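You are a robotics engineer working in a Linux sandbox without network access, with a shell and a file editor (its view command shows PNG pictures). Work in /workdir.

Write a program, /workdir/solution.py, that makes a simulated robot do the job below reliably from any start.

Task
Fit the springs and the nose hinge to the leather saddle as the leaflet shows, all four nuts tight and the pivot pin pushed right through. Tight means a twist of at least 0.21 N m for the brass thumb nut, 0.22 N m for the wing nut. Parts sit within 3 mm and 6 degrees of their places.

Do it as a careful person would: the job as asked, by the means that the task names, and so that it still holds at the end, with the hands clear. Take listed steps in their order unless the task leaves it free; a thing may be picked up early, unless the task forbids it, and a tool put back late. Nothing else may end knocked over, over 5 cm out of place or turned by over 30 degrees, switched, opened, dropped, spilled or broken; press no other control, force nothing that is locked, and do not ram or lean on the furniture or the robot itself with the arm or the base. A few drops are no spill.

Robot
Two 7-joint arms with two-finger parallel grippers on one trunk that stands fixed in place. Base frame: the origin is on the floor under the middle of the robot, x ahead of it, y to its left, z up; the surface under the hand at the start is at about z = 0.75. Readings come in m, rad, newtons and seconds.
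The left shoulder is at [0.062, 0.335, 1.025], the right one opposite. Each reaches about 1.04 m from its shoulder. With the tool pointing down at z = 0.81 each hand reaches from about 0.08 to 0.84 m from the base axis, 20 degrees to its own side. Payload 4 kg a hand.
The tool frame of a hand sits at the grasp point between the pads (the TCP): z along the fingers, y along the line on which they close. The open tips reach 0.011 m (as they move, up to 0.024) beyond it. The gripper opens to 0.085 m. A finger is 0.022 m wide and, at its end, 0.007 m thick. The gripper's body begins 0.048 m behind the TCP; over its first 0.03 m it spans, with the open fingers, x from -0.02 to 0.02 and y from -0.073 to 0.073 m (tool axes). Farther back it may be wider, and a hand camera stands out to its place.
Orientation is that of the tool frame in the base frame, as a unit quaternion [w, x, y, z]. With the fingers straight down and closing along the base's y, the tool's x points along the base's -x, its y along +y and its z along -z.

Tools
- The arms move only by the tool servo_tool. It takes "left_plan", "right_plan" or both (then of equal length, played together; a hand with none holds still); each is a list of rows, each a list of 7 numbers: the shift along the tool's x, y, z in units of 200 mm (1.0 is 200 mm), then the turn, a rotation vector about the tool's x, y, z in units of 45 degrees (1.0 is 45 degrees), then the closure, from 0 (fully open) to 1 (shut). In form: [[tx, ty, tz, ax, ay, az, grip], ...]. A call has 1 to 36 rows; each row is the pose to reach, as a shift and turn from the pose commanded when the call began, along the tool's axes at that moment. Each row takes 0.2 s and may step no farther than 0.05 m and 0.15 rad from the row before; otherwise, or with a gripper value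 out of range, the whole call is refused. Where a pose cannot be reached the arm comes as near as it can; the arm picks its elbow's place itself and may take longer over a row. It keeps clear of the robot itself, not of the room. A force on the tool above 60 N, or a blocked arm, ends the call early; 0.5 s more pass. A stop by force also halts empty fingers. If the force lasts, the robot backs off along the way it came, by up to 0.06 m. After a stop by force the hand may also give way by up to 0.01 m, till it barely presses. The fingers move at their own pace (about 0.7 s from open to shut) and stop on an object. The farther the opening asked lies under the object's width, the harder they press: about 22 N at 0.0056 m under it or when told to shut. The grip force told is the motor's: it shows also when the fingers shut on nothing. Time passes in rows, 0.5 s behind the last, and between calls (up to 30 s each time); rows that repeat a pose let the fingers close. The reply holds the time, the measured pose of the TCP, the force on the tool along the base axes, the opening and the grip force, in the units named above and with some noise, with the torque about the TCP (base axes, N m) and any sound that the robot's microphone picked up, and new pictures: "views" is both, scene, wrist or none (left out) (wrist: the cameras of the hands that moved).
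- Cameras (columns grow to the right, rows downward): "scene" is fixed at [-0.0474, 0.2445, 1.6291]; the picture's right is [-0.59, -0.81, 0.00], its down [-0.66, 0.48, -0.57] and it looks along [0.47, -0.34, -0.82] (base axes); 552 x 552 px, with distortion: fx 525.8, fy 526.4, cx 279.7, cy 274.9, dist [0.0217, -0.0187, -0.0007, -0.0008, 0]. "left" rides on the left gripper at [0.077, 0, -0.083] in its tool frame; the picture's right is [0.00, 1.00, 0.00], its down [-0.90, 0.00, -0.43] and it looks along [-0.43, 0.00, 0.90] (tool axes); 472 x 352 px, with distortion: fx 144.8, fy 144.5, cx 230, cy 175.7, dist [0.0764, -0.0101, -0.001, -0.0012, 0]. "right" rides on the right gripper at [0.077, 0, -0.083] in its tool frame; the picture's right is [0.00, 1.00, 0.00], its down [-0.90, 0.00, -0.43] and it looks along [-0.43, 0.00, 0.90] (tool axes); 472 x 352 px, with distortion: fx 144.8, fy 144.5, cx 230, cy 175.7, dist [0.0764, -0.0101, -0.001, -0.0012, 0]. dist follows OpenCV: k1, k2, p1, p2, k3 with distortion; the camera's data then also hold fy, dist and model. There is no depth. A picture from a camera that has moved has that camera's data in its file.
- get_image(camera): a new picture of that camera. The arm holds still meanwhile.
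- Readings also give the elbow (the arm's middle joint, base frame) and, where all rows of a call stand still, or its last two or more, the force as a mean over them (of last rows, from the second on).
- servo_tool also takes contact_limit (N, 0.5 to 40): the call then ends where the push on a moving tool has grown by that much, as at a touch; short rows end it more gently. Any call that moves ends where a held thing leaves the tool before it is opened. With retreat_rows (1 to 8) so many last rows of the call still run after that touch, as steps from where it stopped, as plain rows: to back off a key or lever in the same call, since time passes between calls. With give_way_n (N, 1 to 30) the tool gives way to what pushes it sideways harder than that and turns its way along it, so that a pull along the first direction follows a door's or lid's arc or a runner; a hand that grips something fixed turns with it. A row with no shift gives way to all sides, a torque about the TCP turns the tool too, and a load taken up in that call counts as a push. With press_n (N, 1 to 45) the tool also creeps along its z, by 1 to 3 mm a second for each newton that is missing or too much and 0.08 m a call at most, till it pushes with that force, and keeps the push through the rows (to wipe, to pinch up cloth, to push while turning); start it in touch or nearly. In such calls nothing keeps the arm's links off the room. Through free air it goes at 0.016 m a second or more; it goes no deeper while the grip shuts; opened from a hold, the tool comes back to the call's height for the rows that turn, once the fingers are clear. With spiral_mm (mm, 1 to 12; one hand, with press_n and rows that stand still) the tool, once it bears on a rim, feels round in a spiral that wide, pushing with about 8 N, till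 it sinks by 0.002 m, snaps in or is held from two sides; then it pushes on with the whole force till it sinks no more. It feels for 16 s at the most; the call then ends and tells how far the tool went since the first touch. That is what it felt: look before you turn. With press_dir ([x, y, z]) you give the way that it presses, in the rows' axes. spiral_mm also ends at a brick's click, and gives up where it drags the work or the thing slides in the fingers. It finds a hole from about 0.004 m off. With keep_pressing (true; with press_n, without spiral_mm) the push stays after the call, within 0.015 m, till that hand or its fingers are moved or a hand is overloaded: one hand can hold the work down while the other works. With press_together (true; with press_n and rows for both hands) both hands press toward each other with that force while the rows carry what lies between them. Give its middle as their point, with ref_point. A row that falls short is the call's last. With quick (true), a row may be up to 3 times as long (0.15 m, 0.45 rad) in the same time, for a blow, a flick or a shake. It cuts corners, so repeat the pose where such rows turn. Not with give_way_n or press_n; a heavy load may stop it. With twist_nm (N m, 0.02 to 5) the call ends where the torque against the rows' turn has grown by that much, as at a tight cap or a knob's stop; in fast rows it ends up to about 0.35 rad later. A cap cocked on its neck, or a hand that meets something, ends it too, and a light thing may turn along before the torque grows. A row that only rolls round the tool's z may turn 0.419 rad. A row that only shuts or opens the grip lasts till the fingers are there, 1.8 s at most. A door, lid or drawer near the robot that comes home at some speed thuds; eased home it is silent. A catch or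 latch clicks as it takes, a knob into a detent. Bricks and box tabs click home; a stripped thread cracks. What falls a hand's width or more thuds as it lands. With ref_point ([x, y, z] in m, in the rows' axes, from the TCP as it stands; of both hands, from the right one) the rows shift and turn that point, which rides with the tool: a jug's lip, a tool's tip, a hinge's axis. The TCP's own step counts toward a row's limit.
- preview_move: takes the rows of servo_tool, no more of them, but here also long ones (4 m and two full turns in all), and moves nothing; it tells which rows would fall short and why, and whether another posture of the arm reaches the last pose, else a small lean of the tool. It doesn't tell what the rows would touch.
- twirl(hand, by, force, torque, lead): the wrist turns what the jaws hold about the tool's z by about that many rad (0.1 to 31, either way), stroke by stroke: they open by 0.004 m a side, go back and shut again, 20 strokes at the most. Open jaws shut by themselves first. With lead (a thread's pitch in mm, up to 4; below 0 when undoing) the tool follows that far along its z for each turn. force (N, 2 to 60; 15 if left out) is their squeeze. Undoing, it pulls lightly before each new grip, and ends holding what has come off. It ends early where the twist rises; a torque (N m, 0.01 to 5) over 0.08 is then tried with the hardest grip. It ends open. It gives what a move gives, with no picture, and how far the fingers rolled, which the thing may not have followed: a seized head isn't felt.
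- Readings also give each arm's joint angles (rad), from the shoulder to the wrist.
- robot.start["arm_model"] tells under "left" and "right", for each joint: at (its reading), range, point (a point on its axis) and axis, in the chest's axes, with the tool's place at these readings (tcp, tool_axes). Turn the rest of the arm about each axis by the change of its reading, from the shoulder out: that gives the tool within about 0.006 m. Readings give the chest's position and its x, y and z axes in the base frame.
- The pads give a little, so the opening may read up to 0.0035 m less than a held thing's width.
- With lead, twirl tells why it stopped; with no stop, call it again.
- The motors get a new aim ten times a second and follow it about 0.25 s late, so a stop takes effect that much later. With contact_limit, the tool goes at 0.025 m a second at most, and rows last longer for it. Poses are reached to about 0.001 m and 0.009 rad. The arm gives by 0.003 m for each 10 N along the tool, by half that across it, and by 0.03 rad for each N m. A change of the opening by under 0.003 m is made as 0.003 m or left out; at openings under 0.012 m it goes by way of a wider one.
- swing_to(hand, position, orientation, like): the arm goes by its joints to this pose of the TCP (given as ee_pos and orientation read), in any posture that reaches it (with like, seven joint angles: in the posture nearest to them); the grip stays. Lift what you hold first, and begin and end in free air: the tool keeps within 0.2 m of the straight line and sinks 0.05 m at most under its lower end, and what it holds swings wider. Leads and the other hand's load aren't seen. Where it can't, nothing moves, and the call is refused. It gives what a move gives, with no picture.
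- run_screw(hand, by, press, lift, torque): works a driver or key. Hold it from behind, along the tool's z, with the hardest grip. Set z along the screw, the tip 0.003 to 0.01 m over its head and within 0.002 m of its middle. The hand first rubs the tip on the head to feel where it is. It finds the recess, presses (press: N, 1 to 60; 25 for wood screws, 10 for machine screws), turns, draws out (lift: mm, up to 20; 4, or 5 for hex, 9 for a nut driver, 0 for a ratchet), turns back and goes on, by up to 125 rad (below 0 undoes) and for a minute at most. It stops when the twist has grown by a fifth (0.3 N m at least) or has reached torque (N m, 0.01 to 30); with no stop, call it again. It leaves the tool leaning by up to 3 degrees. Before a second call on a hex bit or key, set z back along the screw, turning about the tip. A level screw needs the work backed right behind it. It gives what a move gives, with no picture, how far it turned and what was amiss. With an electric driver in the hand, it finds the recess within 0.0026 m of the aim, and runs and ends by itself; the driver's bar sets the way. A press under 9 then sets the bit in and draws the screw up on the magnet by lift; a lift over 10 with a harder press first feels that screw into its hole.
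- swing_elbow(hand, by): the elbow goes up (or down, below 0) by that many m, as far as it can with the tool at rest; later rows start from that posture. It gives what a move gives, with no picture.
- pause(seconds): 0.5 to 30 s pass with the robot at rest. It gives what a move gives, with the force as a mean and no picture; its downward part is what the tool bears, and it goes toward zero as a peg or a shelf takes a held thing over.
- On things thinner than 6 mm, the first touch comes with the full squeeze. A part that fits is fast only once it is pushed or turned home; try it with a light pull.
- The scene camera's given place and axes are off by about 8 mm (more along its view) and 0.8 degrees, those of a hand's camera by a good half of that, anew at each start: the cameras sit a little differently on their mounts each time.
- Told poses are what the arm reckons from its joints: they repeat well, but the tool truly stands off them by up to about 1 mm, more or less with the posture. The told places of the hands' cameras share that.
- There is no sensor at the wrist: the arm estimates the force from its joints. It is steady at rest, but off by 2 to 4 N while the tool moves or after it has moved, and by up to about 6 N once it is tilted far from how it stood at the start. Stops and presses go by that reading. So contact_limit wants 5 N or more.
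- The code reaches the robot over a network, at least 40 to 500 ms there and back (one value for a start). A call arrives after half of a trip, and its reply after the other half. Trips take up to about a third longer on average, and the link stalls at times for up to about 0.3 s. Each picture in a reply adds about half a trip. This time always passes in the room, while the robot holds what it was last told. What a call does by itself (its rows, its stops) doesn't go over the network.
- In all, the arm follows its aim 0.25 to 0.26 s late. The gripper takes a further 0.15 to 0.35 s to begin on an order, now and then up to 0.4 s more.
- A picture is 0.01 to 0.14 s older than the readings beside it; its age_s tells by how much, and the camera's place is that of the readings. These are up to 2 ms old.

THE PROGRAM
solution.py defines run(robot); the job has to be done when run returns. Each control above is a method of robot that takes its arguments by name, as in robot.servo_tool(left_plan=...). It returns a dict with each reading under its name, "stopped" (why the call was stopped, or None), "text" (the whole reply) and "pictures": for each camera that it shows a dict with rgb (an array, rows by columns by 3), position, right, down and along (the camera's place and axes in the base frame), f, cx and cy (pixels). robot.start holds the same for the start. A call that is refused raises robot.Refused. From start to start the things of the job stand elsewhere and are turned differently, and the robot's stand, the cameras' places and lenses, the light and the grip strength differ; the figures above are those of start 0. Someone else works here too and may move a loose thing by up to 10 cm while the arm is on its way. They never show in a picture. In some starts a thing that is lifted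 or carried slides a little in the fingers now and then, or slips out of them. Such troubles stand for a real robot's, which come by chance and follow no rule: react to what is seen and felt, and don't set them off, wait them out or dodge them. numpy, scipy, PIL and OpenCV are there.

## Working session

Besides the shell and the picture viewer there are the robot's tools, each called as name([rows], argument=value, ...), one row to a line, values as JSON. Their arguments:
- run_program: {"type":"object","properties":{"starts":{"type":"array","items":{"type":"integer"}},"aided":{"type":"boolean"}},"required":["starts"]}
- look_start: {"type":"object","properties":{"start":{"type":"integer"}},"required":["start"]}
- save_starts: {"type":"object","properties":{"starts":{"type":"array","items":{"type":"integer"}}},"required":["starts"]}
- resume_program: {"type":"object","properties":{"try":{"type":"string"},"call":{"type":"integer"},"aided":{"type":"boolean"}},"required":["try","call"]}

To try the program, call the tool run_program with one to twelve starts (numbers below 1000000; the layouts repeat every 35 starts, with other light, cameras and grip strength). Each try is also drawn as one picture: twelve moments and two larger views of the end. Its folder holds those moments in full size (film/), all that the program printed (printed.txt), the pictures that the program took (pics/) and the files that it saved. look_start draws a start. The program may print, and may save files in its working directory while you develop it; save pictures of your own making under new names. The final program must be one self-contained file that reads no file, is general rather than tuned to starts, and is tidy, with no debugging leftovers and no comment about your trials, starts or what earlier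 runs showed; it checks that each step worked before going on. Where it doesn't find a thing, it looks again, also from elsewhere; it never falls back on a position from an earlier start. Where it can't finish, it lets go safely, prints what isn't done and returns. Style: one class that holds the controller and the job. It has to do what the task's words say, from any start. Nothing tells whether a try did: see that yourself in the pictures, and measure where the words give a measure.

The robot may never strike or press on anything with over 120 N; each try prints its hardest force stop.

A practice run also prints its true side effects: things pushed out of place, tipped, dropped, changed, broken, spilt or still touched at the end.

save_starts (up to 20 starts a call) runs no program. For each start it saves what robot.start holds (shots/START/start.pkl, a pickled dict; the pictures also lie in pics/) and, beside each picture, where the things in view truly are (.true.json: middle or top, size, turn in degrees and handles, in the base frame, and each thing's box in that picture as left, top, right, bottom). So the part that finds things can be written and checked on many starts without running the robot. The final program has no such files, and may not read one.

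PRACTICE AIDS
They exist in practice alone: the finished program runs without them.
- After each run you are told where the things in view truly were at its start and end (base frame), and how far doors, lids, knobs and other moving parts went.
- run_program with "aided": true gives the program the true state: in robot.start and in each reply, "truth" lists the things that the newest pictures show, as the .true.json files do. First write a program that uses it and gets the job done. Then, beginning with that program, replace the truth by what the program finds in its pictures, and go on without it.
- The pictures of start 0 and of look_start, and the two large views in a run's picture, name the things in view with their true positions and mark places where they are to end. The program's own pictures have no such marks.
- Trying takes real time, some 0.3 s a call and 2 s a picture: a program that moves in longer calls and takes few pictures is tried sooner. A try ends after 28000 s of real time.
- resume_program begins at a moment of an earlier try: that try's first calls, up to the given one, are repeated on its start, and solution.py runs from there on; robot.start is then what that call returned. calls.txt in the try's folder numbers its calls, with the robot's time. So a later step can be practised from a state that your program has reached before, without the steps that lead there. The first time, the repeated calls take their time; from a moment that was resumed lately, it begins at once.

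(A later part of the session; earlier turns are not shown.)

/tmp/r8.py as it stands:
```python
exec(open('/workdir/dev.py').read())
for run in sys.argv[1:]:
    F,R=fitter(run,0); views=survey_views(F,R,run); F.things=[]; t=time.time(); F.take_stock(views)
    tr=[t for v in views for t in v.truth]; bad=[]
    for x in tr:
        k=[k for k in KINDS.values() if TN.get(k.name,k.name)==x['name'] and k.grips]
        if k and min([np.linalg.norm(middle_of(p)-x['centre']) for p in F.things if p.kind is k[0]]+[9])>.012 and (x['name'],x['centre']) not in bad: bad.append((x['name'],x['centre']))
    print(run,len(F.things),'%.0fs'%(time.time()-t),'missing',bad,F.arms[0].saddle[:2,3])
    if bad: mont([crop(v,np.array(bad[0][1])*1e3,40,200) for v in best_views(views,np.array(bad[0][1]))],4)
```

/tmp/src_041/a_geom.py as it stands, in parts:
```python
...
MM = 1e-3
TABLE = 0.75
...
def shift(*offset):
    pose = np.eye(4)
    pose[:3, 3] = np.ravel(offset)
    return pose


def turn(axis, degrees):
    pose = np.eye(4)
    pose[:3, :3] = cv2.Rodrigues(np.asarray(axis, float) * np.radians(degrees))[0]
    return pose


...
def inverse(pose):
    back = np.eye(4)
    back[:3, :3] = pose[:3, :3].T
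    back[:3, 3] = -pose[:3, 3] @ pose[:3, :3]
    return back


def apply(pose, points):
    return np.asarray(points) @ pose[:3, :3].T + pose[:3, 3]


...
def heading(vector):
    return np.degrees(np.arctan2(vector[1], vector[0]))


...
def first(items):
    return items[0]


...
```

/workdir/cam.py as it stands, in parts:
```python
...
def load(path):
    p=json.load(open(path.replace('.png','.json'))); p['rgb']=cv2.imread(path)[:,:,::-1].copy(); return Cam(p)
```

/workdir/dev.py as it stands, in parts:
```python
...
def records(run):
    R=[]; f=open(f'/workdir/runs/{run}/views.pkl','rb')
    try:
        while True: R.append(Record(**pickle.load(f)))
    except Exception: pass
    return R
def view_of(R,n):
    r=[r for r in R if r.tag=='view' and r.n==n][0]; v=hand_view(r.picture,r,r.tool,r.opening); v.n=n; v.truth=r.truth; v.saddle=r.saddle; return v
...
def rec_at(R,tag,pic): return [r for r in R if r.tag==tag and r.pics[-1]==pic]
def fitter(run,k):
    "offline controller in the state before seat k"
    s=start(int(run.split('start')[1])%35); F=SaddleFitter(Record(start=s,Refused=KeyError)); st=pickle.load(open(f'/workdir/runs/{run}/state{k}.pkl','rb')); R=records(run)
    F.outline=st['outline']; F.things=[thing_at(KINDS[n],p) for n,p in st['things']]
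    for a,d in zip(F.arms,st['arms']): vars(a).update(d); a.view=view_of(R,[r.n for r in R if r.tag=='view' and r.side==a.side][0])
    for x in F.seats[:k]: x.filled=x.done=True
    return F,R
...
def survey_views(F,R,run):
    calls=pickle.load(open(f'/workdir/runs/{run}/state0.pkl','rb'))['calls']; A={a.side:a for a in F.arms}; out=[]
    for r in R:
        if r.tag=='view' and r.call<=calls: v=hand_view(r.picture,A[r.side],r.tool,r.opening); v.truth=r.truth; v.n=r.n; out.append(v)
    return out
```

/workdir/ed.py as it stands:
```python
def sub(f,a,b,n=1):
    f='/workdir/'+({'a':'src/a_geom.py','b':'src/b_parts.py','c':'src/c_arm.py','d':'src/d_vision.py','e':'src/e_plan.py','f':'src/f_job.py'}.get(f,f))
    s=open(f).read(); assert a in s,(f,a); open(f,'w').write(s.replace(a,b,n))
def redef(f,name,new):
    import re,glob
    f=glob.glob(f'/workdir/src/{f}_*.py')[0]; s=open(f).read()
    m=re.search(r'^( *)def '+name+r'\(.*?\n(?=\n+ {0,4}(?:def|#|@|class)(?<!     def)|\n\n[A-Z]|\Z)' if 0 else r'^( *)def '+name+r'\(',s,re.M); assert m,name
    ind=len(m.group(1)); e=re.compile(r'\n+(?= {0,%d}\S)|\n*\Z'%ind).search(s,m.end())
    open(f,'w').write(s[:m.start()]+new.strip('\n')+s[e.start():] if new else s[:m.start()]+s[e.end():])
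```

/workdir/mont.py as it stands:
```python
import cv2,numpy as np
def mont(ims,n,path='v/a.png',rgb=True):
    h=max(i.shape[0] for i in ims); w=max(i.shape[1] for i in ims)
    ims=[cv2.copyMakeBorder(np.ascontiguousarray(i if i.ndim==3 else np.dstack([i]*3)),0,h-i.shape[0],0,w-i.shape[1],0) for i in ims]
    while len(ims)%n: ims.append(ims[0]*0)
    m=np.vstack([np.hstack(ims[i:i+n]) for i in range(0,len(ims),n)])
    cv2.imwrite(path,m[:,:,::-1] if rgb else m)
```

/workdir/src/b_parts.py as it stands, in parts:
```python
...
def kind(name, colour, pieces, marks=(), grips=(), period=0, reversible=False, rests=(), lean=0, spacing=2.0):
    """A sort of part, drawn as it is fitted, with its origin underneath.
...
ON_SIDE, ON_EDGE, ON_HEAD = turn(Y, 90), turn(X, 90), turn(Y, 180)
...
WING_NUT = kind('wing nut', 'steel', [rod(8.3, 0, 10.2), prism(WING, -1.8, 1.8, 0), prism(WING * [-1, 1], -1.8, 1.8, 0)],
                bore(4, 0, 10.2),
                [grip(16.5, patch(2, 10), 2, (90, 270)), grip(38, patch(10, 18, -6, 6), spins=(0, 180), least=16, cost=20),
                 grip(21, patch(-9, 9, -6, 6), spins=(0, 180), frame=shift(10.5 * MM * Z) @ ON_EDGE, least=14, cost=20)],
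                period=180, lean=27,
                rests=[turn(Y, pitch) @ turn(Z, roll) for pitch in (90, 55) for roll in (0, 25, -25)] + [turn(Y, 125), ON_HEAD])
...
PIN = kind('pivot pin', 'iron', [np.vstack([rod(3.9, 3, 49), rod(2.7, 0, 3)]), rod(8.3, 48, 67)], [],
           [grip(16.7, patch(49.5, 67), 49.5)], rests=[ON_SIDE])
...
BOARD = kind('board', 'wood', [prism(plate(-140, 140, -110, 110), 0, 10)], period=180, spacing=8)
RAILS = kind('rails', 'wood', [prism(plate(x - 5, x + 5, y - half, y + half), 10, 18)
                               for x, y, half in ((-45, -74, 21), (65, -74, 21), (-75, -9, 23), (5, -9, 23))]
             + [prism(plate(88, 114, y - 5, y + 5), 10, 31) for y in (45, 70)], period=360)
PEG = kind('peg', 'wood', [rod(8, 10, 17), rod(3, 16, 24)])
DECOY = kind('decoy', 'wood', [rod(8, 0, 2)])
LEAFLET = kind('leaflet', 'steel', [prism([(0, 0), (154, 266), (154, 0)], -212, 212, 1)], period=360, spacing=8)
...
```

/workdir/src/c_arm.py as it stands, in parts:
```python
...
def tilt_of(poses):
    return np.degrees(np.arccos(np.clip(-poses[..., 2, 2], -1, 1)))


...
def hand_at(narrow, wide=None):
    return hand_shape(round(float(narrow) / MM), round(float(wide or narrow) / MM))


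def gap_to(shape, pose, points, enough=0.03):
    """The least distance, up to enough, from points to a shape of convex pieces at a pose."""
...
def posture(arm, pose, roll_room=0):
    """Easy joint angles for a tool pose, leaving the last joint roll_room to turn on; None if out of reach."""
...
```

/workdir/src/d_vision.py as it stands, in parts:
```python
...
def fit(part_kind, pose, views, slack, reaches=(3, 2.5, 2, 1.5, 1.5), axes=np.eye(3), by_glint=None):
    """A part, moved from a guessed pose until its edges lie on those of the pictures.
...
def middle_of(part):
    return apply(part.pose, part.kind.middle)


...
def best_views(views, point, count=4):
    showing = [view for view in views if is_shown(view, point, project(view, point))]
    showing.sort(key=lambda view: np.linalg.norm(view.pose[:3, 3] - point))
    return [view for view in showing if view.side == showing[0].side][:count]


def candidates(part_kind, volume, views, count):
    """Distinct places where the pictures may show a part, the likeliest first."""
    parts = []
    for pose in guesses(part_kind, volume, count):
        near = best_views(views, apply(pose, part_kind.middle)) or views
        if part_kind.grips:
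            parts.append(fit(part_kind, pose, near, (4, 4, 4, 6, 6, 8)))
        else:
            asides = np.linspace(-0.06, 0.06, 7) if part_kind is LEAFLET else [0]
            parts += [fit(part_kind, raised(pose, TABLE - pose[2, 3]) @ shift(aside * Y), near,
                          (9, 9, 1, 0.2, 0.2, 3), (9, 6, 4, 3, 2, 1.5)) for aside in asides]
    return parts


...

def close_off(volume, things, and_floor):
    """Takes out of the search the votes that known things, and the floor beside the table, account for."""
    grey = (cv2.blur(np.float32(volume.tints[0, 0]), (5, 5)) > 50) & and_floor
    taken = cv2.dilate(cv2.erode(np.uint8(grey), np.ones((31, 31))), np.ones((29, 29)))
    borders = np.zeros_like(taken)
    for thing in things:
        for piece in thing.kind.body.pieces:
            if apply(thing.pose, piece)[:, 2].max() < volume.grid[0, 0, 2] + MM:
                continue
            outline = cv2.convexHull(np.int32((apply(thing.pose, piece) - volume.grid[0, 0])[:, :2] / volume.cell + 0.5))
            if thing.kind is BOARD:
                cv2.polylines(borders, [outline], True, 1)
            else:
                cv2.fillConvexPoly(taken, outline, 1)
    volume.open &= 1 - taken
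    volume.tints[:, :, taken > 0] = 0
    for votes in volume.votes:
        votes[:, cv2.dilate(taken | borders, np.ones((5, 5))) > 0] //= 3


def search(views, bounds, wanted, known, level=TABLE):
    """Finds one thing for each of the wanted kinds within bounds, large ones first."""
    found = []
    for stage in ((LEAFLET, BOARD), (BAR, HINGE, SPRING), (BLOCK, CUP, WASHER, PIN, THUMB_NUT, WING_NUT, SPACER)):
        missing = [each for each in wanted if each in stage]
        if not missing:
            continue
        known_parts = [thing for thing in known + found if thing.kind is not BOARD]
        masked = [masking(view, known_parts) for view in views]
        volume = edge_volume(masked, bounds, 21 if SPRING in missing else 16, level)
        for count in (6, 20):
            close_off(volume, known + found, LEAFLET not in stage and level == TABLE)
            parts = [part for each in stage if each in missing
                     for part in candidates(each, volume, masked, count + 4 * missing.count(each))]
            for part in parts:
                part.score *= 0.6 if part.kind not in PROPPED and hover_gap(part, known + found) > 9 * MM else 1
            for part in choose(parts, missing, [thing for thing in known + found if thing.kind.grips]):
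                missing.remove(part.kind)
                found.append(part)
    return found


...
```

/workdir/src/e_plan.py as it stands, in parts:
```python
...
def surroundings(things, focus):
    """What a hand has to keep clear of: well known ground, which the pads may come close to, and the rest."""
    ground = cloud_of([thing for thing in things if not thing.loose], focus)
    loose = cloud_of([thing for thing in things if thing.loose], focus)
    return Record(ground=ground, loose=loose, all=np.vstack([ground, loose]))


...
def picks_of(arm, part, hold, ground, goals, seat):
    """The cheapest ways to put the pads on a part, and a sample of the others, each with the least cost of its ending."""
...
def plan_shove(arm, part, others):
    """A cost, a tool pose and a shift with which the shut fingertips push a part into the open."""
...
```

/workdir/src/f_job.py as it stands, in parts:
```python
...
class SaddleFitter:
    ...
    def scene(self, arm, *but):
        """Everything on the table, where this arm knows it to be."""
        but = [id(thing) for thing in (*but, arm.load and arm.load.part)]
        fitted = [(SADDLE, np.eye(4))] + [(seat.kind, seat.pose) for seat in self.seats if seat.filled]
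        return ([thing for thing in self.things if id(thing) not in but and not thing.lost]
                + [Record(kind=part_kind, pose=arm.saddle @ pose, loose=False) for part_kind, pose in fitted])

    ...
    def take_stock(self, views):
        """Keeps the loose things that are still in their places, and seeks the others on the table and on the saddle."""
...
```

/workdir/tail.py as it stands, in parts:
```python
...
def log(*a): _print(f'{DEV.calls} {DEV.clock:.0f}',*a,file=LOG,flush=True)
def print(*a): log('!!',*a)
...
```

View /workdir/v/a.png

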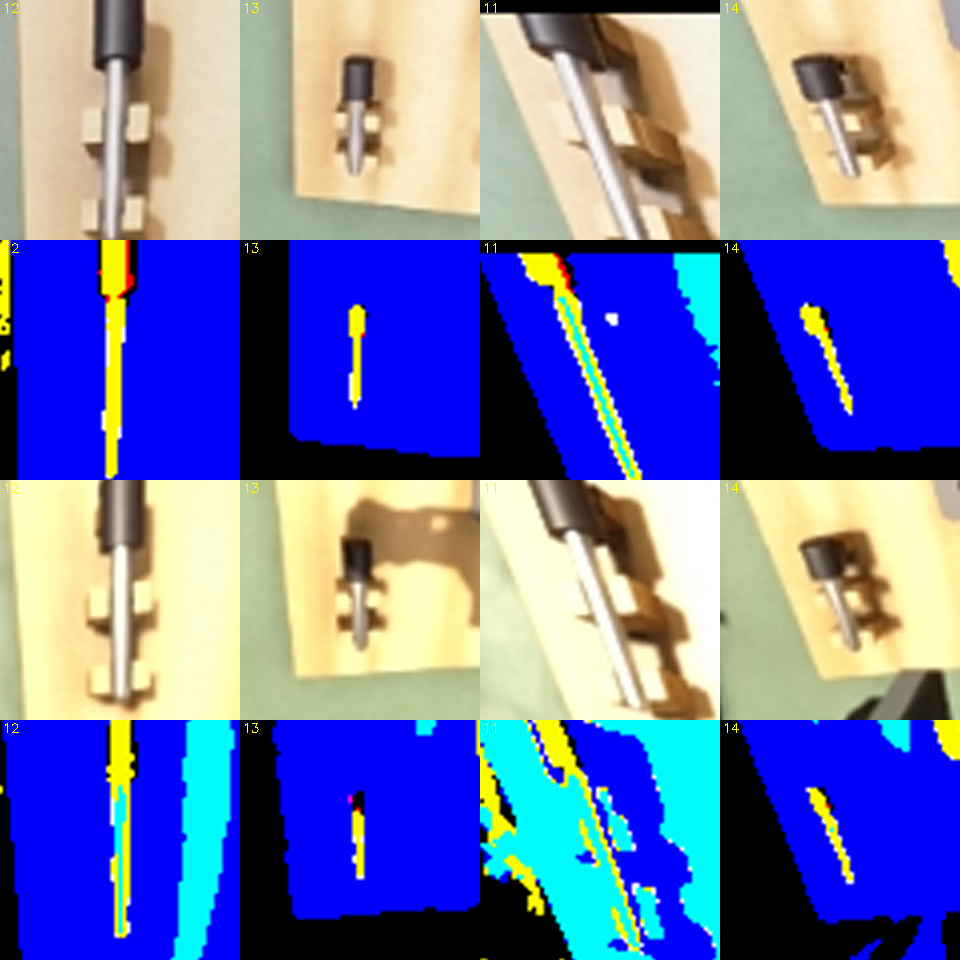

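```bash
cd /workdir; cat > /tmp/s2.py <<'E'
exec(open('/workdir/dev.py').read())
_c=candidates;_g=guesses
for run in sys.argv[1:]:
    F,R=fitter(run,0); views=survey_views(F,R,run)
    tr=[t for v in views for t in v.truth if t['name']=='pivot pin'][0]; c=np.array(tr['centre'])
    def guesses(k,vol,n,*a):
        P=_g(k,vol,n,*a)
        if k is PIN: print('guesses',n,[(i,((apply(p,k.middle)-c)*1e3).round(),round(heading(p[:,2])),round(p[2,2])) for i,p in enumerate(P) if np.linalg.norm(apply(p,k.middle)-c)<.04])
        return P
    def candidates(k,vol,vs,n):
        P=_c(k,vol,vs,n)
        if k is PIN: print('cands',[(((middle_of(p)-c)*1e3).round(),round(p.support,2),round(p.score,2)) for p in P if np.linalg.norm(middle_of(p)-c)<.04])
        return P
    F.things=[]; F.take_stock(views); print(run,len(F.things))
    for yaw in (tr['yaw'],tr['yaw']+180):
        r=fit(PIN,shift(c)@turn(Z,yaw)@ON_SIDE@shift(-PIN.middle),best_views(views,c),(4,4,4,6,6,8)); print(r.support,r.score,(middle_of(r)-c)*1e3, (inverse([t for t in F.things if t.kind is RAILS][0].pose)@r.pose)[:3,2:].T*[[1],[1e3]])
E
python3 /tmp/s2.py 046_start112 > /tmp/o1 & python3 /tmp/s2.py 046_start18; wait; cat /tmp/o1
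```

```text
guesses 10 []
cands []
guesses 24 []
cands []
046_start18 21
0.42942354233271773 0.4087983617209269 [ 0.41 -1.25 -0.98] [[ -0.02  -1.     0.03]
 [100.69  77.65  28.61]]
0.23071883143752323 0.21715187371857858 [-0.58 -1.64  0.37] [[-0.01  0.99 -0.12]
 [99.42 10.59 34.87]]
guesses 10 [(0, array([2., 2., 3.]), 0, 1), (8, array([  2., -26.,   3.]), 0, 1)]
cands [(array([ 4.,  1., -0.]), np.float64(0.12), np.float64(0.09)), (array([  0., -25.,   3.]), np.float64(0.13), np.float64(0.11))]
guesses 24 [(0, array([2., 2., 3.]), 0, 1), (5, array([  2., -26.,   3.]), 0, 1), (12, array([ 0., 24.,  3.]), 0, 1)]
cands [(array([ 4.,  1., -0.]), np.float64(0.12), np.float64(0.09)), (array([  0., -25.,   3.]), np.float64(0.13), np.float64(0.11)), (array([ 2., 24.,  1.]), np.float64(0.11), np.float64(0.07))]
046_start112 21
0.5073360170684623 0.5073360170684623 [1.14 0.4  0.45] [[ 0.02 -1.   -0.02]
 [98.29 77.83 31.88]]
0.21757932338984945 0.21035736354040943 [ 0.15 -0.91  1.69] [[-0.03  1.    0.04]
 [99.23  9.56 31.02]]
```

```bash
cd /workdir; grep -n "taken = " /tmp/src_041/d_vision.py; cat > e1.py <<'E'
from ed import *
sub('d',"def close_off(volume, things, and_floor):","def close_off(volume, things, and_floor, verge):")
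sub('d',"np.ones((29, 29)))","np.ones((29 + verge,) * 2))")
sub('d',"""        for count in (6, 20):
            close_off(volume, known + found, LEAFLET not in stage and level == TABLE)""","""        for count, verge in ((6, 0), (20, 0), (20, 20)):
            close_off(volume, known + found, LEAFLET not in stage and level == TABLE, verge)""")
sub('d','''"""Takes out of the search the votes that known things, and the floor beside the table, account for."""''','''"""Takes out of the search the votes that known things account for, and the floor with a verge of the table."""''')
E
python3 e1.py; (python3 /tmp/r8.py 046_start112 046_start19 > /tmp/o1 &  python3 /tmp/r8.py 046_start18 046_start28; wait; cat /tmp/o1); ./lg.sh 046_start28 'SEAT 5' | grep -v saddle | head -90
```

```text
372:    taken = cv2.dilate(cv2.erode(np.uint8(grey), np.ones((31, 31))), np.ones((41, 41)))
046_start18 21 58s missing [('pivot pin', [0.599, -0.447, 0.78])] [ 0.6  -0.17]
046_start28 22 55s missing [] [ 0.55 -0.02]
046_start112 21 56s missing [('pivot pin', [0.755, -0.367, 0.78])] [ 0.71 -0.07]
046_start19 22 56s missing [] [ 0.66 -0.12]
216 462 SEAT 5 wing nut on the front nose stud real 434
227 479 pinpoint wing nut 0.55 [ 414.8 -218.4 768.2] tilt 90 roll -19 pic 54
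227 479 plan wing nut right down [ 719.8 -272.7 753.8] 27 tilt 0/63 cost 45 spare 14 fall 0 w38
232 496 push take short -0.4 calls 1 [0.2 0.7 0 ]
233 500 push take short 2.0 calls 1 [-0.3 0.7 4.1]
235 503 stop servo_tool stopped in row 1 (right hand): the held thing left the tool; the commanded pose is now the measured one
237 506 !! wing nut on the front nose stud: the fingers did not close properly on the wing nut.
248 528 pinpoint wing nut 0.07 [ 426.4 -196.7 757.8] tilt 90 roll -0 pic 58
248 528 !! wing nut on the front nose stud: the wing nut is no longer where it was.
267 557 pinpoint wing nut 0.51 [ 495.8 -261.8 770.5] tilt 0 roll 0 pic 64
267 557 plan wing nut right down [ 629.8 -197.7 750 ] 0 tilt 0/0 cost 19 spare 14 fall 0 w38
272 573 push take short -0.0 calls 1 [-1.2 1.5 -0.8]
274 577 held 38.5 40.9
281 591 push put_down short 8.0 calls 2 [-0.3 1.4 1.1]
294 614 pinpoint wing nut 0.46 [ 629. -198.2 760.5] tilt 0 roll 0 pic 69
294 614 plan wing nut right seat tilt 0/0 cost -4 spare 14 fall 0 w16
299 627 push take short 0.2 calls 1 [1.2 0.1 1.1]
301 631 held 16.7 41.0
305 642 inhand [1.2 1.3 0.3 2.7] pic 71
308 648 push peck short 7.1 calls 2 [-0.3 0.7 1.6]
312 653 push peck short 4.3 calls 2 [-0.5 -0.9 0.1]
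359 781 stop servo_tool stopped in row 28 (right hand): the torque grew by the amount asked; the commanded pose is now the measured one
362 785 wrench True 3 0.57
364 788 SEAT 6 wing nut on the rear nose stud real 842
375 804 pinpoint wing nut 0.04 [ 490.5 -228.7 771.5] tilt 46 roll 17 pic 74
375 804 !! wing nut on the rear nose stud: the wing nut is no longer where it was.
394 833 pinpoint wing nut 0.57 [ 438.7 -160.6 758.1] tilt 90 roll -18 pic 80
394 833 plan wing nut right down [ 449.8 -227.7 763.8] 27 tilt 0/63 cost 55 spare 14 fall 0 w38
399 851 push take short 0.2 calls 1 [-1. -1. 0.7]
400 854 push take short 1.4 calls 1 [-0.7 -0.1 1.2]
402 857 stop servo_tool stopped in row 1 (right hand): the held thing left the tool; the commanded pose is now the measured one
404 861 !! wing nut on the rear nose stud: the fingers did not close properly on the wing nut.
415 883 pinpoint wing nut 0.05 [ 425.2 -180.6 767.1] tilt 90 roll 0 pic 84
415 883 !! wing nut on the rear nose stud: the wing nut is no longer where it was.
434 912 pinpoint wing nut 0.50 [ 440.7 -113.9 757.6] tilt 124 roll -3 pic 90
434 912 !! SHOVE wing nut
438 930 push shove short -0.5 calls 1 [-0.3 -0.4 0.6]
443 943 push shove short 0.5 calls 5 [ 1.5 -1.2 2.9]
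455 967 pinpoint wing nut 0.37 [411. -88.4 756.7] tilt 124 roll -0 pic 93
455 967 !! SHOVE wing nut
462 988 push shove short 36.0 calls 2 [-0.5 -1.2 0 ]
465 998 push shove short 0.5 calls 2 [ 0.2 -0.5 -1.1]
477 1014 pinpoint wing nut 0.45 [409.6 -91. 758.2] tilt 123 roll 1 pic 96
477 1014 !! SHOVE wing nut
482 1028 push shove short 37.9 calls 2 [-1.5 -1.3 0.3]
485 1038 push shove short -0.2 calls 2 [-0.4 -1.4 -1.5]
495 1052 pinpoint wing nut 0.39 [409.9 -91.1 757.6] tilt 123 roll 0 pic 99
495 1052 !! SHOVE wing nut
498 1065 push shove short 0.3 calls 1 [-0.3 0.9 0 ]
501 1078 push shove short 1.1 calls 3 [-3.4 -1.1 -1.1]
513 1096 pinpoint wing nut 0.56 [428.5 -99.8 758.3] tilt 90 roll -0 pic 102
523 1118 pinpoint wing nut 0.52 [430.1 -97.8 758.3] tilt 90 roll -0 pic 105
523 1118 plan wing nut left down [ 504.1 -266.5 768.3] 90 tilt 60/60 cost 212 spare 7 fall 0 w21
533 1143 push take short 40.2 calls 3 [-2.6 -1.2 2.2]
533 1143 !! wing nut on the rear nose stud: the fingers met something beside the wing nut.
546 1166 pinpoint wing nut 0.53 [430.1 -97.8 758.3] tilt 90 roll -0 pic 109
546 1166 plan wing nut left down [ 504.1 -266.5 768.3] 90 tilt 60/60 cost 236 spare 7 fall 0 w21
556 1189 push take short 37.4 calls 3 [-1.8 -0.3 0.4]
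556 1189 !! wing nut on the rear nose stud: the fingers met something beside the wing nut.
569 1211 pinpoint wing nut 0.52 [430.1 -97.7 758.3] tilt 90 roll -0 pic 113
569 1211 plan wing nut left down [ 504.1 -266.5 768.3] 90 tilt 60/60 cost 262 spare 7 fall 0 w21
579 1234 push take short 39.1 calls 3 [-1.9 -1.7 1.6]
579 1234 !! wing nut on the rear nose stud: the fingers met something beside the wing nut.
595 1258 pinpoint wing nut 0.48 [430.4 -97.8 758.3] tilt 90 roll -0 pic 117
595 1258 plan wing nut left down [ 383.6 -143.4 758.3] 90 tilt 50/50 cost 247 spare 7 fall 0 w21
602 1275 push take short 36.5 calls 2 [-2.5 -0.7 1.9]
602 1275 !! wing nut on the rear nose stud: the fingers met something beside the wing nut.
615 1299 pinpoint wing nut 0.54 [430.2 -97.6 758.3] tilt 90 roll -0 pic 121
615 1299 !! SHOVE wing nut
624 1331 push shove short 38.2 calls 2 [ 0.1 -0.5 0.2]
627 1342 push shove short 0.5 calls 2 [-0.2 -1.2 1.2]
639 1366 pinpoint wing nut 0.53 [ 428.3 -100.1 758.3] tilt 90 roll -0 pic 124
649 1389 pinpoint wing nut 0.56 [430.1 -97.8 758.3] tilt 90 roll -0 pic 127
649 1389 plan wing nut left down [ 504.1 -266.5 768.3] 90 tilt 60/60 cost 312 spare 7 fall 0 w21
658 1411 push take short 35.6 calls 2 [-1.9 -1.4 2.9]
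658 1411 !! wing nut on the rear nose stud: the fingers met something beside the wing nut.
671 1434 pinpoint wing nut 0.53 [430 -97.8 758.3] tilt 90 roll -0 pic 131
671 1434 plan wing nut left down [ 504.1 -266.5 768.3] 90 tilt 60/60 cost 336 spare 7 fall 0 w21
681 1457 push take short 38.9 calls 3 [-2.1 -2.2 1.6]
681 1457 !! wing nut on the rear nose stud: the fingers met something beside the wing nut.
697 1480 pinpoint wing nut 0.47 [430.3 -97.8 758.3] tilt 90 roll -0 pic 135
697 1480 !! wing nut on the rear nose stud: the wing nut is no longer where it was.
717 1517 pinpoint wing nut 0.54 [428.4 -99.9 758.3] tilt 90 roll -0 pic 141
727 1539 pinpoint wing nut 0.54 [430.2 -97.8 758.3] tilt 90 roll -0 pic 144
727 1539 plan wing nut left down [ 504.1 -266.5 768.3] 90 tilt 60/60 cost 211 spare 7 fall 0 w21
736 1562 push take short 42.9 calls 2 [-1.2 1.3 0.5]
736 1562 !! wing nut on the rear nose stud: the fingers met something beside the wing nut.
749 1584 pinpoint wing nut 0.53 [430.1 -97.9 758.3] tilt 90 roll -0 pic 148
749 1584 plan wing nut left down [ 504.1 -266.5 768.3] 90 tilt 60/60 cost 234 spare 7 fall 0 w21
758 1605 push take short 43.3 calls 2 [-2.1 0.8 2.8]
```

```bash
cd /workdir; sed -n '456,466p;524,535p' runs/046_start28/calls.txt | cut -c1-260; cat > /tmp/s3.py <<'E'
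exec(open('/workdir/dev.py').read())
R=records('046_start28')
ims=[view_of(R,n).picture['rgb'] for n in (90,102,105,106)]
mont(ims,2)
E
python3 /tmp/s3.py
```

```text
456 970.6 s servo_tool
457 971.5 s servo_tool
458 977.6 s swing_to
459 982.7 s swing_to
460 984.0 s servo_tool
461 986.6 s servo_tool
462 987.8 s servo_tool
463 988.7 s servo_tool
464 996.6 s servo_tool
465 998.5 s servo_tool
466 1000.6 s servo_tool
524 1123.3 s servo_tool
525 1124.3 s servo_tool
526 1133.1 s swing_to
527 1135.1 s servo_tool
528 1136.8 s servo_tool
529 1138.3 s servo_tool
530 1138.8 s get_image
531 1140.3 s servo_tool
532 1141.6 s servo_tool
533 1143.0 s servo_tool
534 1144.5 s servo_tool
535 1148.4 s servo_tool
```

View /workdir/v/a.png

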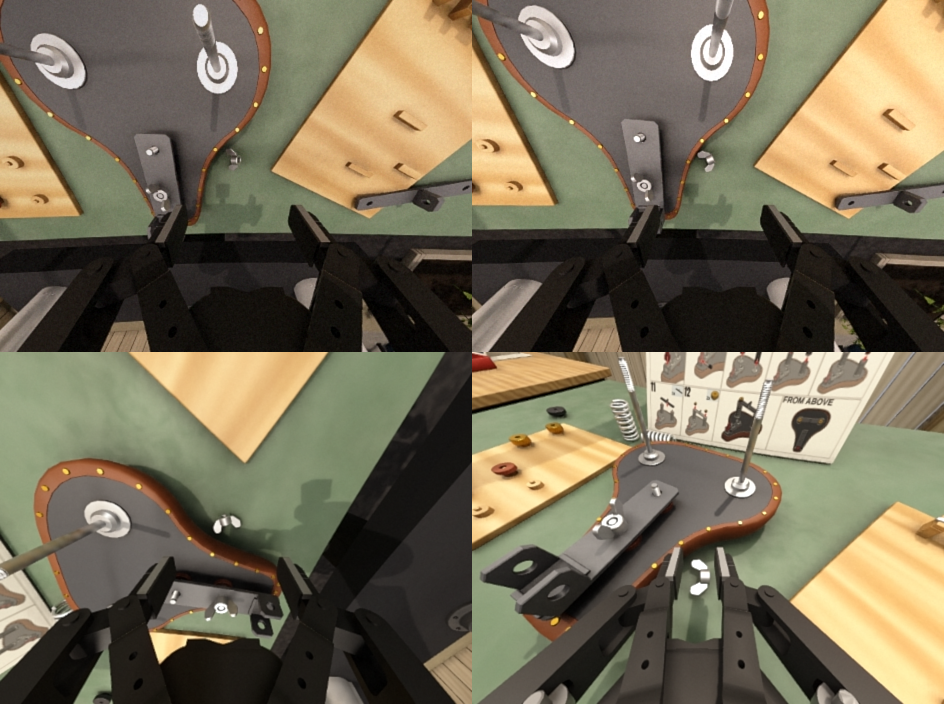

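```bash
cd /workdir; cat > /tmp/st.py <<'E'
import glob,re,sys
for f in sorted(sum([glob.glob(f'/workdir/runs/{n}_*/log.txt') for n in sys.argv[1:]],[])):
    L=open(f).read().split('\n'); g=[l.split()[-1] for l in L if ' held ' in l and 'stop' not in l]
    for i,l in enumerate(L):
        if 'plan wing nut' in l and 'down' in l:
            p=[x for x in L[:i] if 'pinpoint wing nut' in x][-1]; out=[]
            for x in L[i+1:]:
                if 'pinpoint' in x:
                    m=re.search(r'nut (\S+) .*tilt (\d+) roll',x); out.append('then %s t%s'%m.groups() if m else ''); break
                if ' held ' in x and 'stop' not in x: out.append('w'+x.split()[3])
                if 'push take' in x: out.append(x.split()[5])
                if '!!' in x: out.append(x.split(': the ')[-1][:22])
                if 'left the tool' in x: out.append('LEFT')
            print(f.split('/')[-2],g[0],re.search(r'tilt \d+ roll \S+',p)[0],re.search(r'tilt \S+',l)[0],l.split()[-1],*out)
E
python3 /tmp/st.py 033 034 041 046
```

```text
033_start0 22.0 tilt 90 roll -0 tilt 10/53 w38 -0.2 3.8 w38.4 then 0.46 t0
033_start0 22.0 tilt 92 roll -19 tilt 12/53 w38 0.1 3.4 w16.0 then 0.45 t0
033_start1 41.0 tilt 90 roll -0 tilt 10/53 w38 0.3 3.6 w38.4 then 0.45 t0
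033_start1 41.0 tilt 78 roll 22 tilt 8/50 w38 -0.4 w11.5 then 0.48 t0
033_start14 42.3 tilt 90 roll -0 tilt 30/50 w38 0.3 3.8 63 164 !! the fingers  then 0.42 t0
033_start14 42.3 tilt 90 roll -0 tilt 0/63 w38 0.2 3.2 w38.5 then 0.50 t0
033_start22 26.4 tilt 90 roll 0 tilt 30/50 w38 0.0 3.8 w38.9 105 243 !! Giving up:  106 244 !! Not done: l
033_start5 20.8 tilt 90 roll 0 tilt 0/63 w38 57 144 !! the wing nut then 0.16 t75
033_start5 20.8 tilt 124 roll 2 tilt 44/53 w38 0.3 3.3 w38.8 then 0.48 t0
033_start7 43.8 tilt 90 roll -0 tilt 0/63 w38 0.0 2.9 w38.4 then 0.44 t0
034_start14 41.7 tilt 0 roll -0 tilt 0/0 w38 0.0 w38.8 then 0.47 t0
034_start14 41.7 tilt 90 roll -0 tilt 0/63 w38 -0.4 w38.5 then 0.48 t0
034_start2 41.5 tilt 89 roll 19 tilt 9/53 w38 -0.2 3.7 w37.2 then 0.39 t0
034_start22 26.7 tilt 90 roll 19 tilt 0/63 w38 0.1 3.0 LEFT wing nut slipped out o then 0.50 t89
034_start39 37.0 tilt 90 roll 26 tilt 0/63 w38 0.2 3.1 w15.9 then 0.37 t0
034_start41 32.0 tilt 90 roll -0 tilt 0/63 w38 0.1 w38.5 then 0.42 t0Traceback (most recent call last):
  File "/tmp/st.py", line 6, in <module>
    p=[x for x in L[:i] if 'pinpoint wing nut' in x][-1]; out=[]
      ~~~~~~~~~~~~~~~~~~~~~~~~~~~~~~~~~~~~~~~~~~~~~~^^^^
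IndexError: list index out of range
```

```bash
cd /workdir; cat > /tmp/s2.py <<'E'
exec(open('/workdir/dev.py').read())
_c=candidates;_g=guesses
for run in sys.argv[1:]:
    F,R=fitter(run,0); views=survey_views(F,R,run)
    tr=[t for v in views for t in v.truth if t['name']=='pivot pin'][0]; c=np.array(tr['centre'])
    def guesses(k,vol,n,*a):
        P=_g(k,vol,n,*a)
        if k is PIN:
            print('guesses',n,[(*(apply(p,k.middle)*1e3).astype(int).tolist(),round(heading(p[:,2]))) for i,p in enumerate(P) if p[2,2]<.5][:12])
            if n==10: pickle.dump(vars(vol),open('/tmp/vol%s.pkl'%run,'wb'))
        return P
    F.things=[]; F.take_stock(views); print(run,len(F.things))
E
python3 /tmp/s2.py 046_start112 > /tmp/o1 & python3 /tmp/s2.py 046_start18; wait; cat /tmp/o1
```

```text
guesses 10 [(328, 329, 780, -94), (324, 245, 780, -88), (328, -572, 780, 100), (328, 237, 780, 100), (706, 265, 758, 153), (328, -552, 780, 100), (328, -686, 780, 100), (326, -666, 771, 93), (324, 267, 780, -94), (328, -534, 780, 100)]
guesses 24 [(328, 329, 780, -94), (324, 245, 780, -88), (328, -572, 780, 100), (328, 237, 780, 100), (328, -552, 780, 100), (328, -686, 780, 100), (326, -666, 771, 93), (324, 267, 780, -94), (328, -534, 780, 100), (328, 265, 780, 100), (330, 219, 780, 100), (326, -614, 771, -94)]
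guesses 24 [(328, 329, 780, -94), (324, 245, 780, -88), (328, -572, 780, 100), (328, 237, 780, 100), (328, -552, 780, 100), (328, -686, 780, 100), (326, -666, 771, 93), (324, 267, 780, -94), (328, -534, 780, 100), (328, 265, 780, 100), (330, 219, 780, 100), (326, -614, 771, -94)]
046_start18 21
guesses 10 [(425, 279, 780, 93), (427, -476, 780, -94), (425, 327, 780, -88), (425, 419, 780, 93), (429, -504, 780, 93), (427, -538, 780, 93), (429, -428, 780, 93), (425, 349, 780, 93), (427, -566, 776, 93), (425, 253, 780, -88)]
guesses 24 [(425, 279, 780, 93), (427, -476, 780, -94), (425, 327, 780, -88), (425, 419, 780, 93), (429, -504, 780, 93), (427, -538, 780, 93), (429, -428, 780, 93), (425, 349, 780, 93), (427, -566, 776, 93), (425, 253, 780, -88), (427, 297, 780, 100), (425, 373, 780, 93)]
guesses 24 [(425, 279, 780, 93), (427, -476, 780, -94), (425, 327, 780, -88), (425, 419, 780, 93), (429, -504, 780, 93), (427, -538, 780, 93), (429, -428, 780, 93), (425, 349, 780, 93), (427, -566, 776, 93), (425, 253, 780, -88), (427, 297, 780, 100), (425, 373, 780, 93)]
046_start112 21
```

```bash
cd /workdir; cat > /tmp/s4.py <<'E'
exec(open('/workdir/dev.py').read())
ims=[]
for run in ['046_start112','046_start18']:
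    vol=Record(**pickle.load(open('/tmp/vol%s.pkl'%run,'rb')))
    a=np.clip(vol.votes[:,6].max(0).astype(int)*3,0,255).astype(np.uint8)
    im=np.dstack([a,a,a]); im[vol.open==0,2]=160; im[vol.tints[0,0]>50,0]=200
    ims.append(im)
mont(ims,2)
E
python3 /tmp/s4.py; sed -i "s/p=\[x for x in L\[:i\] if 'pinpoint wing nut' in x\]\[-1\]/p=(['tilt 0 roll ?']+[x for x in L[:i] if 'pinpoint wing nut' in x])[-1]/" /tmp/st.py; python3 /tmp/st.py 041 046
```

```text
041_start70 30.9 tilt 91 roll -18 tilt 1/63 w38 0.2 3.2 w15.6 then 0.43 t0
041_start70 30.9 tilt 89 roll -18 tilt 9/53 w38 -0.3 4.2 w16.8 then 0.46 t0
041_start71 25.7 tilt 89 roll 21 tilt 9/53 w38 0.0 3.3 w37.6 LEFT then 0.29 t0
041_start71 25.7 tilt 77 roll 25 tilt 17/17 w21 -0.3 w10.8 then 0.30 t85
041_start71 25.7 tilt 85 roll 21 tilt 5/53 w38 -0.5 3.3 w37.6 then 0.36 t0
041_start73 40.8 tilt 91 roll 20 tilt 1/63 w38 -0.0 2.5 w37.2 then 0.38 t0
041_start73 40.8 tilt 90 roll -22 tilt 0/63 w38 -0.0 1.9 w15.6 then 0.34 t0
041_start75 44.0 tilt 90 roll 0 tilt 0/63 w38 0.1 w38.4 then 0.49 t0
041_start77 41.9 tilt 90 roll -0 tilt 0/63 w38 -0.6 w38.4 then 0.46 t0
041_start79 21.8 tilt 95 roll 17 tilt 5/63 w38 0.1 3.2 LEFT fingers did not close  then 0.42 t0
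041_start79 21.8 tilt 90 roll 0 tilt 0/63 w38 -0.5 w38.4 then 0.38 t0
041_start82 30.4 tilt 90 roll -0 tilt 0/63 w38 -0.2 w38.5 LEFT wing nut slipped out o then 0.42 t123
041_start82 30.4 tilt 123 roll -3 tilt 33/63 w38 0.2 w38.9 then 0.40 t0
041_start83 31.9 tilt 91 roll -19 tilt 1/63 w38 -0.1 2.6 w37.6 LEFT wing nut slipped out o then 0.44 t123
041_start83 31.9 tilt 123 roll -2 tilt 3/42 w38 -0.1 w38.8 then 0.49 t92
041_start83 31.9 tilt 92 roll -18 tilt 2/63 w38 -0.1 1.6 w16.8 then 0.50 t0
041_start83 31.9 tilt 90 roll -0 tilt 0/63 w38 0.4 w38.4 then 0.46 t0
041_start85 44.9 tilt 91 roll -18 tilt 1/63 w38 -0.3 2.2 w37.2 LEFT wing nut slipped out o then 0.46 t0
041_start85 44.9 tilt 90 roll -0 tilt 0/63 w38 0.4 w38.4 then 0.50 t0
046_start112 33.0 tilt 90 roll -0 tilt 0/63 w38 0.3 w38.8 then 0.51 t0
046_start16 43.0 tilt 90 roll -20 tilt 20/20 w21 -0.9 3.9 w18.5 then 0.38 t97
046_start16 43.0 tilt 97 roll -14 tilt 7/63 w38 -0.2 3.2 w37.7 then 0.39 t0
046_start17 22.1 tilt 92 roll 18 tilt 2/63 w38 -0.5 2.0 w37.4 LEFT then 0.44 t0
046_start17 22.1 tilt 90 roll -0 tilt 0/63 w38 -0.2 w38.6 then 0.39 t0
046_start19 43.7 tilt 91 roll -17 tilt 1/63 w38 0.2 2.7 w37.2 LEFT wing nut slipped out o then 0.57 t90
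046_start19 43.7 tilt 90 roll -19 tilt 0/63 w38 0.3 2.9 w37.5 then 0.10 t90
046_start19 43.7 tilt 90 roll -0 tilt 0/63 w38 -0.1 w38.4 then 0.48 t0
046_start20 24.5 tilt 90 roll 0 tilt 10/73 w38 6.5 fingers met something  then 0.60 t90
046_start20 24.5 tilt 90 roll 0 tilt 20/50 w38 0.6 w38.8 then 0.52 t0
046_start21 20.8 tilt 90 roll -23 tilt 0/63 w38 -0.1 3.7 fingers did not close  then 0.08 t90
046_start21 20.8 tilt 143 roll 18 tilt 19/62 w38 0.3 3.5 w38.8 then 0.48 t124
046_start21 20.8 tilt 124 roll -0 tilt 34/63 w38 -0.1 w38.8 then 0.47 t0
046_start24 44.4 tilt 90 roll 18 tilt 0/63 w38 0.0 2.6 w37.2 then 0.13 t0
046_start24 44.4 tilt 89 roll -18 tilt 10/10 w21 -0.2 3.3 w10.8 then 0.45 t89
046_start24 44.4 tilt 89 roll -18 tilt 9/53 w38 0.2 3.7 w37.5 then 0.45 t0
046_start25 41.7 tilt 89 roll -18 tilt 1/63 w38 -0.5 3.0 w37.6 then 0.53 t0
046_start25 41.7 tilt 90 roll 0 tilt 0/63 w38 -0.1 w38.4 then 0.46 t0
046_start27 32.8 tilt 90 roll -0 tilt 0/63 w38 -0.3 w38.5 then 0.43 t0
046_start28 40.4 tilt 90 roll -19 tilt 0/63 w38 -0.4 2.0 LEFT fingers did not close  then 0.07 t90
046_start28 40.4 tilt 0 roll 0 tilt 0/0 w38 -0.0 w38.5 then 0.46 t0
046_start28 40.4 tilt 90 roll -18 tilt 0/63 w38 0.2 1.4 LEFT fingers did not close  then 0.05 t90
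046_start28 40.4 tilt 90 roll -0 tilt 60/60 w21 40.2 fingers met something  then 0.53 t90
046_start28 40.4 tilt 90 roll -0 tilt 60/60 w21 37.4 fingers met something  then 0.52 t90
046_start28 40.4 tilt 90 roll -0 tilt 60/60 w21 39.1 fingers met something  then 0.48 t90
046_start28 40.4 tilt 90 roll -0 tilt 50/50 w21 36.5 fingers met something  then 0.54 t90
046_start28 40.4 tilt 90 roll -0 tilt 60/60 w21 35.6 fingers met something  then 0.53 t90
046_start28 40.4 tilt 90 roll -0 tilt 60/60 w21 38.9 fingers met something  then 0.47 t90
046_start28 40.4 tilt 90 roll -0 tilt 60/60 w21 42.9 fingers met something  then 0.53 t90
046_start28 40.4 tilt 90 roll -0 tilt 60/60 w21 43.3 fingers met something  then 0.53 t90
046_start28 40.4 tilt 90 roll -0 tilt 60/60 w21 40.8 fingers met something  then 0.49 t90
046_start28 40.4 tilt 90 roll -0 tilt 60/60 w21 42.5 fingers met something  then 0.52 t90
046_start28 40.4 tilt 90 roll -0 tilt 60/60 w21 35.8 fingers met something  wing nut on the rear n 829 1742 !! Not done: 
```

View /workdir/v/a.png

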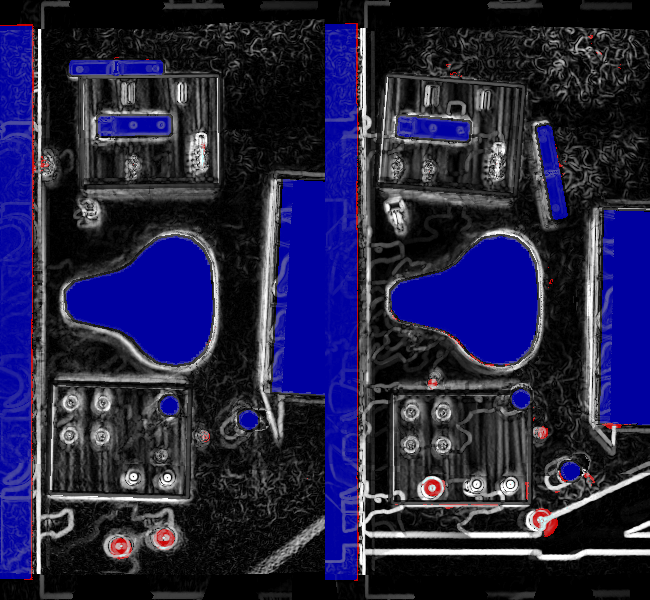

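```bash
cd /workdir; cat > e1.py <<'E'
from ed import *
sub('d',"((6, 0), (20, 0), (20, 20))","((6, 0), (20, 0), (20, 44))")
sub('d','''def candidates(part_kind, volume, views, count):
    """Distinct places where the pictures may show a part, the likeliest first."""
    parts = []
    for pose in guesses(part_kind, volume, count):''','''def candidates(part_kind, volume, views, count, known):
    """Distinct places where the pictures may show a part; for the pin, these include the boards' cradle."""
    cradles = [thing.pose @ turn(Z, yaw) @ IN_CRADLE for thing in known if thing.kind is BOARD for yaw in (0, 180)]
    parts = []
    for pose in guesses(part_kind, volume, count) + (cradles if part_kind is PIN else []):''')
sub('d',"count + 4 * missing.count(each))]","count + 4 * missing.count(each), known + found)]")
sub('b',"PEG = kind(","IN_CRADLE = shift(99 * MM, 78 * MM, 30 * MM) @ ON_EDGE\nPEG = kind(")
E
python3 e1.py; python3 /tmp/r8.py 046_start112 046_start18 > /tmp/o1 & cat > /tmp/s5.py <<'E'
exec(open('/workdir/dev.py').read())
F,R=fitter('046_start28',6)
nut=[t for t in F.things if t.kind is WING_NUT][0]
for pic in (90,93,102):
    nut.pose=rec_at(R,'pinpoint',pic)[0].pose; a=F.arms[1]
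    L=inverse(a.saddle)@nut.pose; print(pic,apply(L,WING_NUT.middle)*1e3,'axis',L[:3,2])
    sc=surroundings(F.scene(a,nut),middle_of(nut)); hold=WING_NUT.grips[1]
    O=sorted(picks_of(a,nut,hold,TABLE,[(0,np.eye(4))],None),key=lambda o:o.cost+o.ending)
    for o in O[:60:12]:
        h=hand_at(hold.width,hold.width+.007); print('  ',round(tilt_of(o.pick)),'pads',round(gap_to(h.pads,o.pick,sc.ground)*1e3,1),'rest',round(gap_to(h.rest,o.pick,sc.all)*1e3,1),posture(a,o.pick) is not None)
    c,p,s=plan_shove(a,nut,F.scene(a,nut)); print('  shove',c,(inverse(a.saddle)@p)[:3].T,(s@a.saddle[:3,:3])*1e3,gap_to(hand_at(0).pads,p,sc.ground),gap_to(hand_at(0).rest,p,sc.all))
E
python3 /tmp/s5.py; wait; cat /tmp/o1; grep -n "def hand_at" -A32 src/c_arm.py
```

```text
90 [-112.4   -93.2     7.63] axis [-0.12  0.82 -0.55]
   24 pads -4.2 rest -10.8 True
   24 pads -4.8 rest -10.9 True
   24 pads -3.6 rest -11.4 True
   44 pads -7.4 rest -16.8 True
   54 pads -7.4 rest -20.0 True
  shove 742.1070996874922 [[ 0.49  0.86  0.14]
 [ 0.86 -0.5   0.1 ]
 [ 0.16  0.08 -0.98]
 [-0.09 -0.11  0.03]] [-34.22  19.64   0.  ] 0.008998310925104901 0.005366701581470807
93 [-142.21  -67.73    6.67] axis [-0.16  0.81 -0.56]
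   24 pads -6.7 rest -16.0 True
   34 pads -6.4 rest -19.1 True
   54 pads -6.4 rest -19.9 True
  shove 776.5950198056624 [[ 0.25  0.96  0.13]
 [ 0.96 -0.26  0.12]
 [ 0.15  0.09 -0.98]
 [-0.12 -0.08  0.03]] [-40.55  10.75   0.  ] 0.0029203712888293456 0.0025268288076999833
102 [-124.68  -79.15    8.3 ] axis [-0.46  0.89  0.  ]
   0 pads -6.9 rest -10.4 True
   10 pads -6.9 rest -10.5 True
   10 pads -6.4 rest -11.2 True
   10 pads -6.9 rest -10.1 True
   20 pads -7.3 rest -10.9 True
  shove 762.6313249166361 [[ 0.22  0.95  0.24]
 [ 0.93 -0.28  0.24]
 [ 0.3   0.17 -0.94]
 [-0.11 -0.09  0.03]] [-37.77  10.01   0.  ] 0.0036095437749686914 0.006999507788606945
046_start112 22 52s missing [] [ 0.71 -0.07]
046_start18 22 53s missing [] [ 0.6  -0.17]
58:def hand_at(narrow, wide=None):
59-    return hand_shape(round(float(narrow) / MM), round(float(wide or narrow) / MM))
60-
61-
62-def gap_to(shape, pose, points, enough=0.03):
63-    """The least distance, up to enough, from points to a shape of convex pieces at a pose."""
64-    local = apply(inverse(pose), points)
65-    corners = np.vstack(shape.pieces)
66-    local = local[((local > corners.min(0) - enough) & (local < corners.max(0) + enough)).all(1)]
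67-    for piece, faces in zip(shape.pieces, shape.planes):
68-        near = local[((local > piece.min(0) - enough) & (local < piece.max(0) + enough)).all(1)]
69-        if len(near):
70-            enough = min(enough, (near @ faces[:, :3].T + faces[:, 3]).max(1).min())
71-    return enough
72-
73-
74-def lowest(shape, poses):
75-    corners = np.vstack(shape.pieces, dtype=np.float32)
76-    return (np.float32(poses[..., 2, :3]) @ corners.T).min(-1) + poses[..., 2, 3]
77-
78-
79-def arm_figures(start, side):
80-    """An arm as two links between a ball shoulder and a ball wrist, each of which turns about z, y and z."""
81-    model = start['arm_model'][side]
82-    points = np.array(model['point'])
83-    shoulder = np.r_[points[0, :2], points[1, 2]]
84-    return Record(side=side, shoulder=shoulder + start['chest position'],
85-                  upper=np.linalg.norm(points[3] - shoulder), lower=np.linalg.norm(points[5] - points[3]),
86-                  hand=np.linalg.norm(model['tcp'] - points[5]), limits=np.degrees(model['range'])[:, 1],
87-                  signs=np.array([-SIDES[side], 1, SIDES[side], 1, SIDES[side], 1, SIDES[side]]))
88-
89-
90-def ball_angles(turns, branch):
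```

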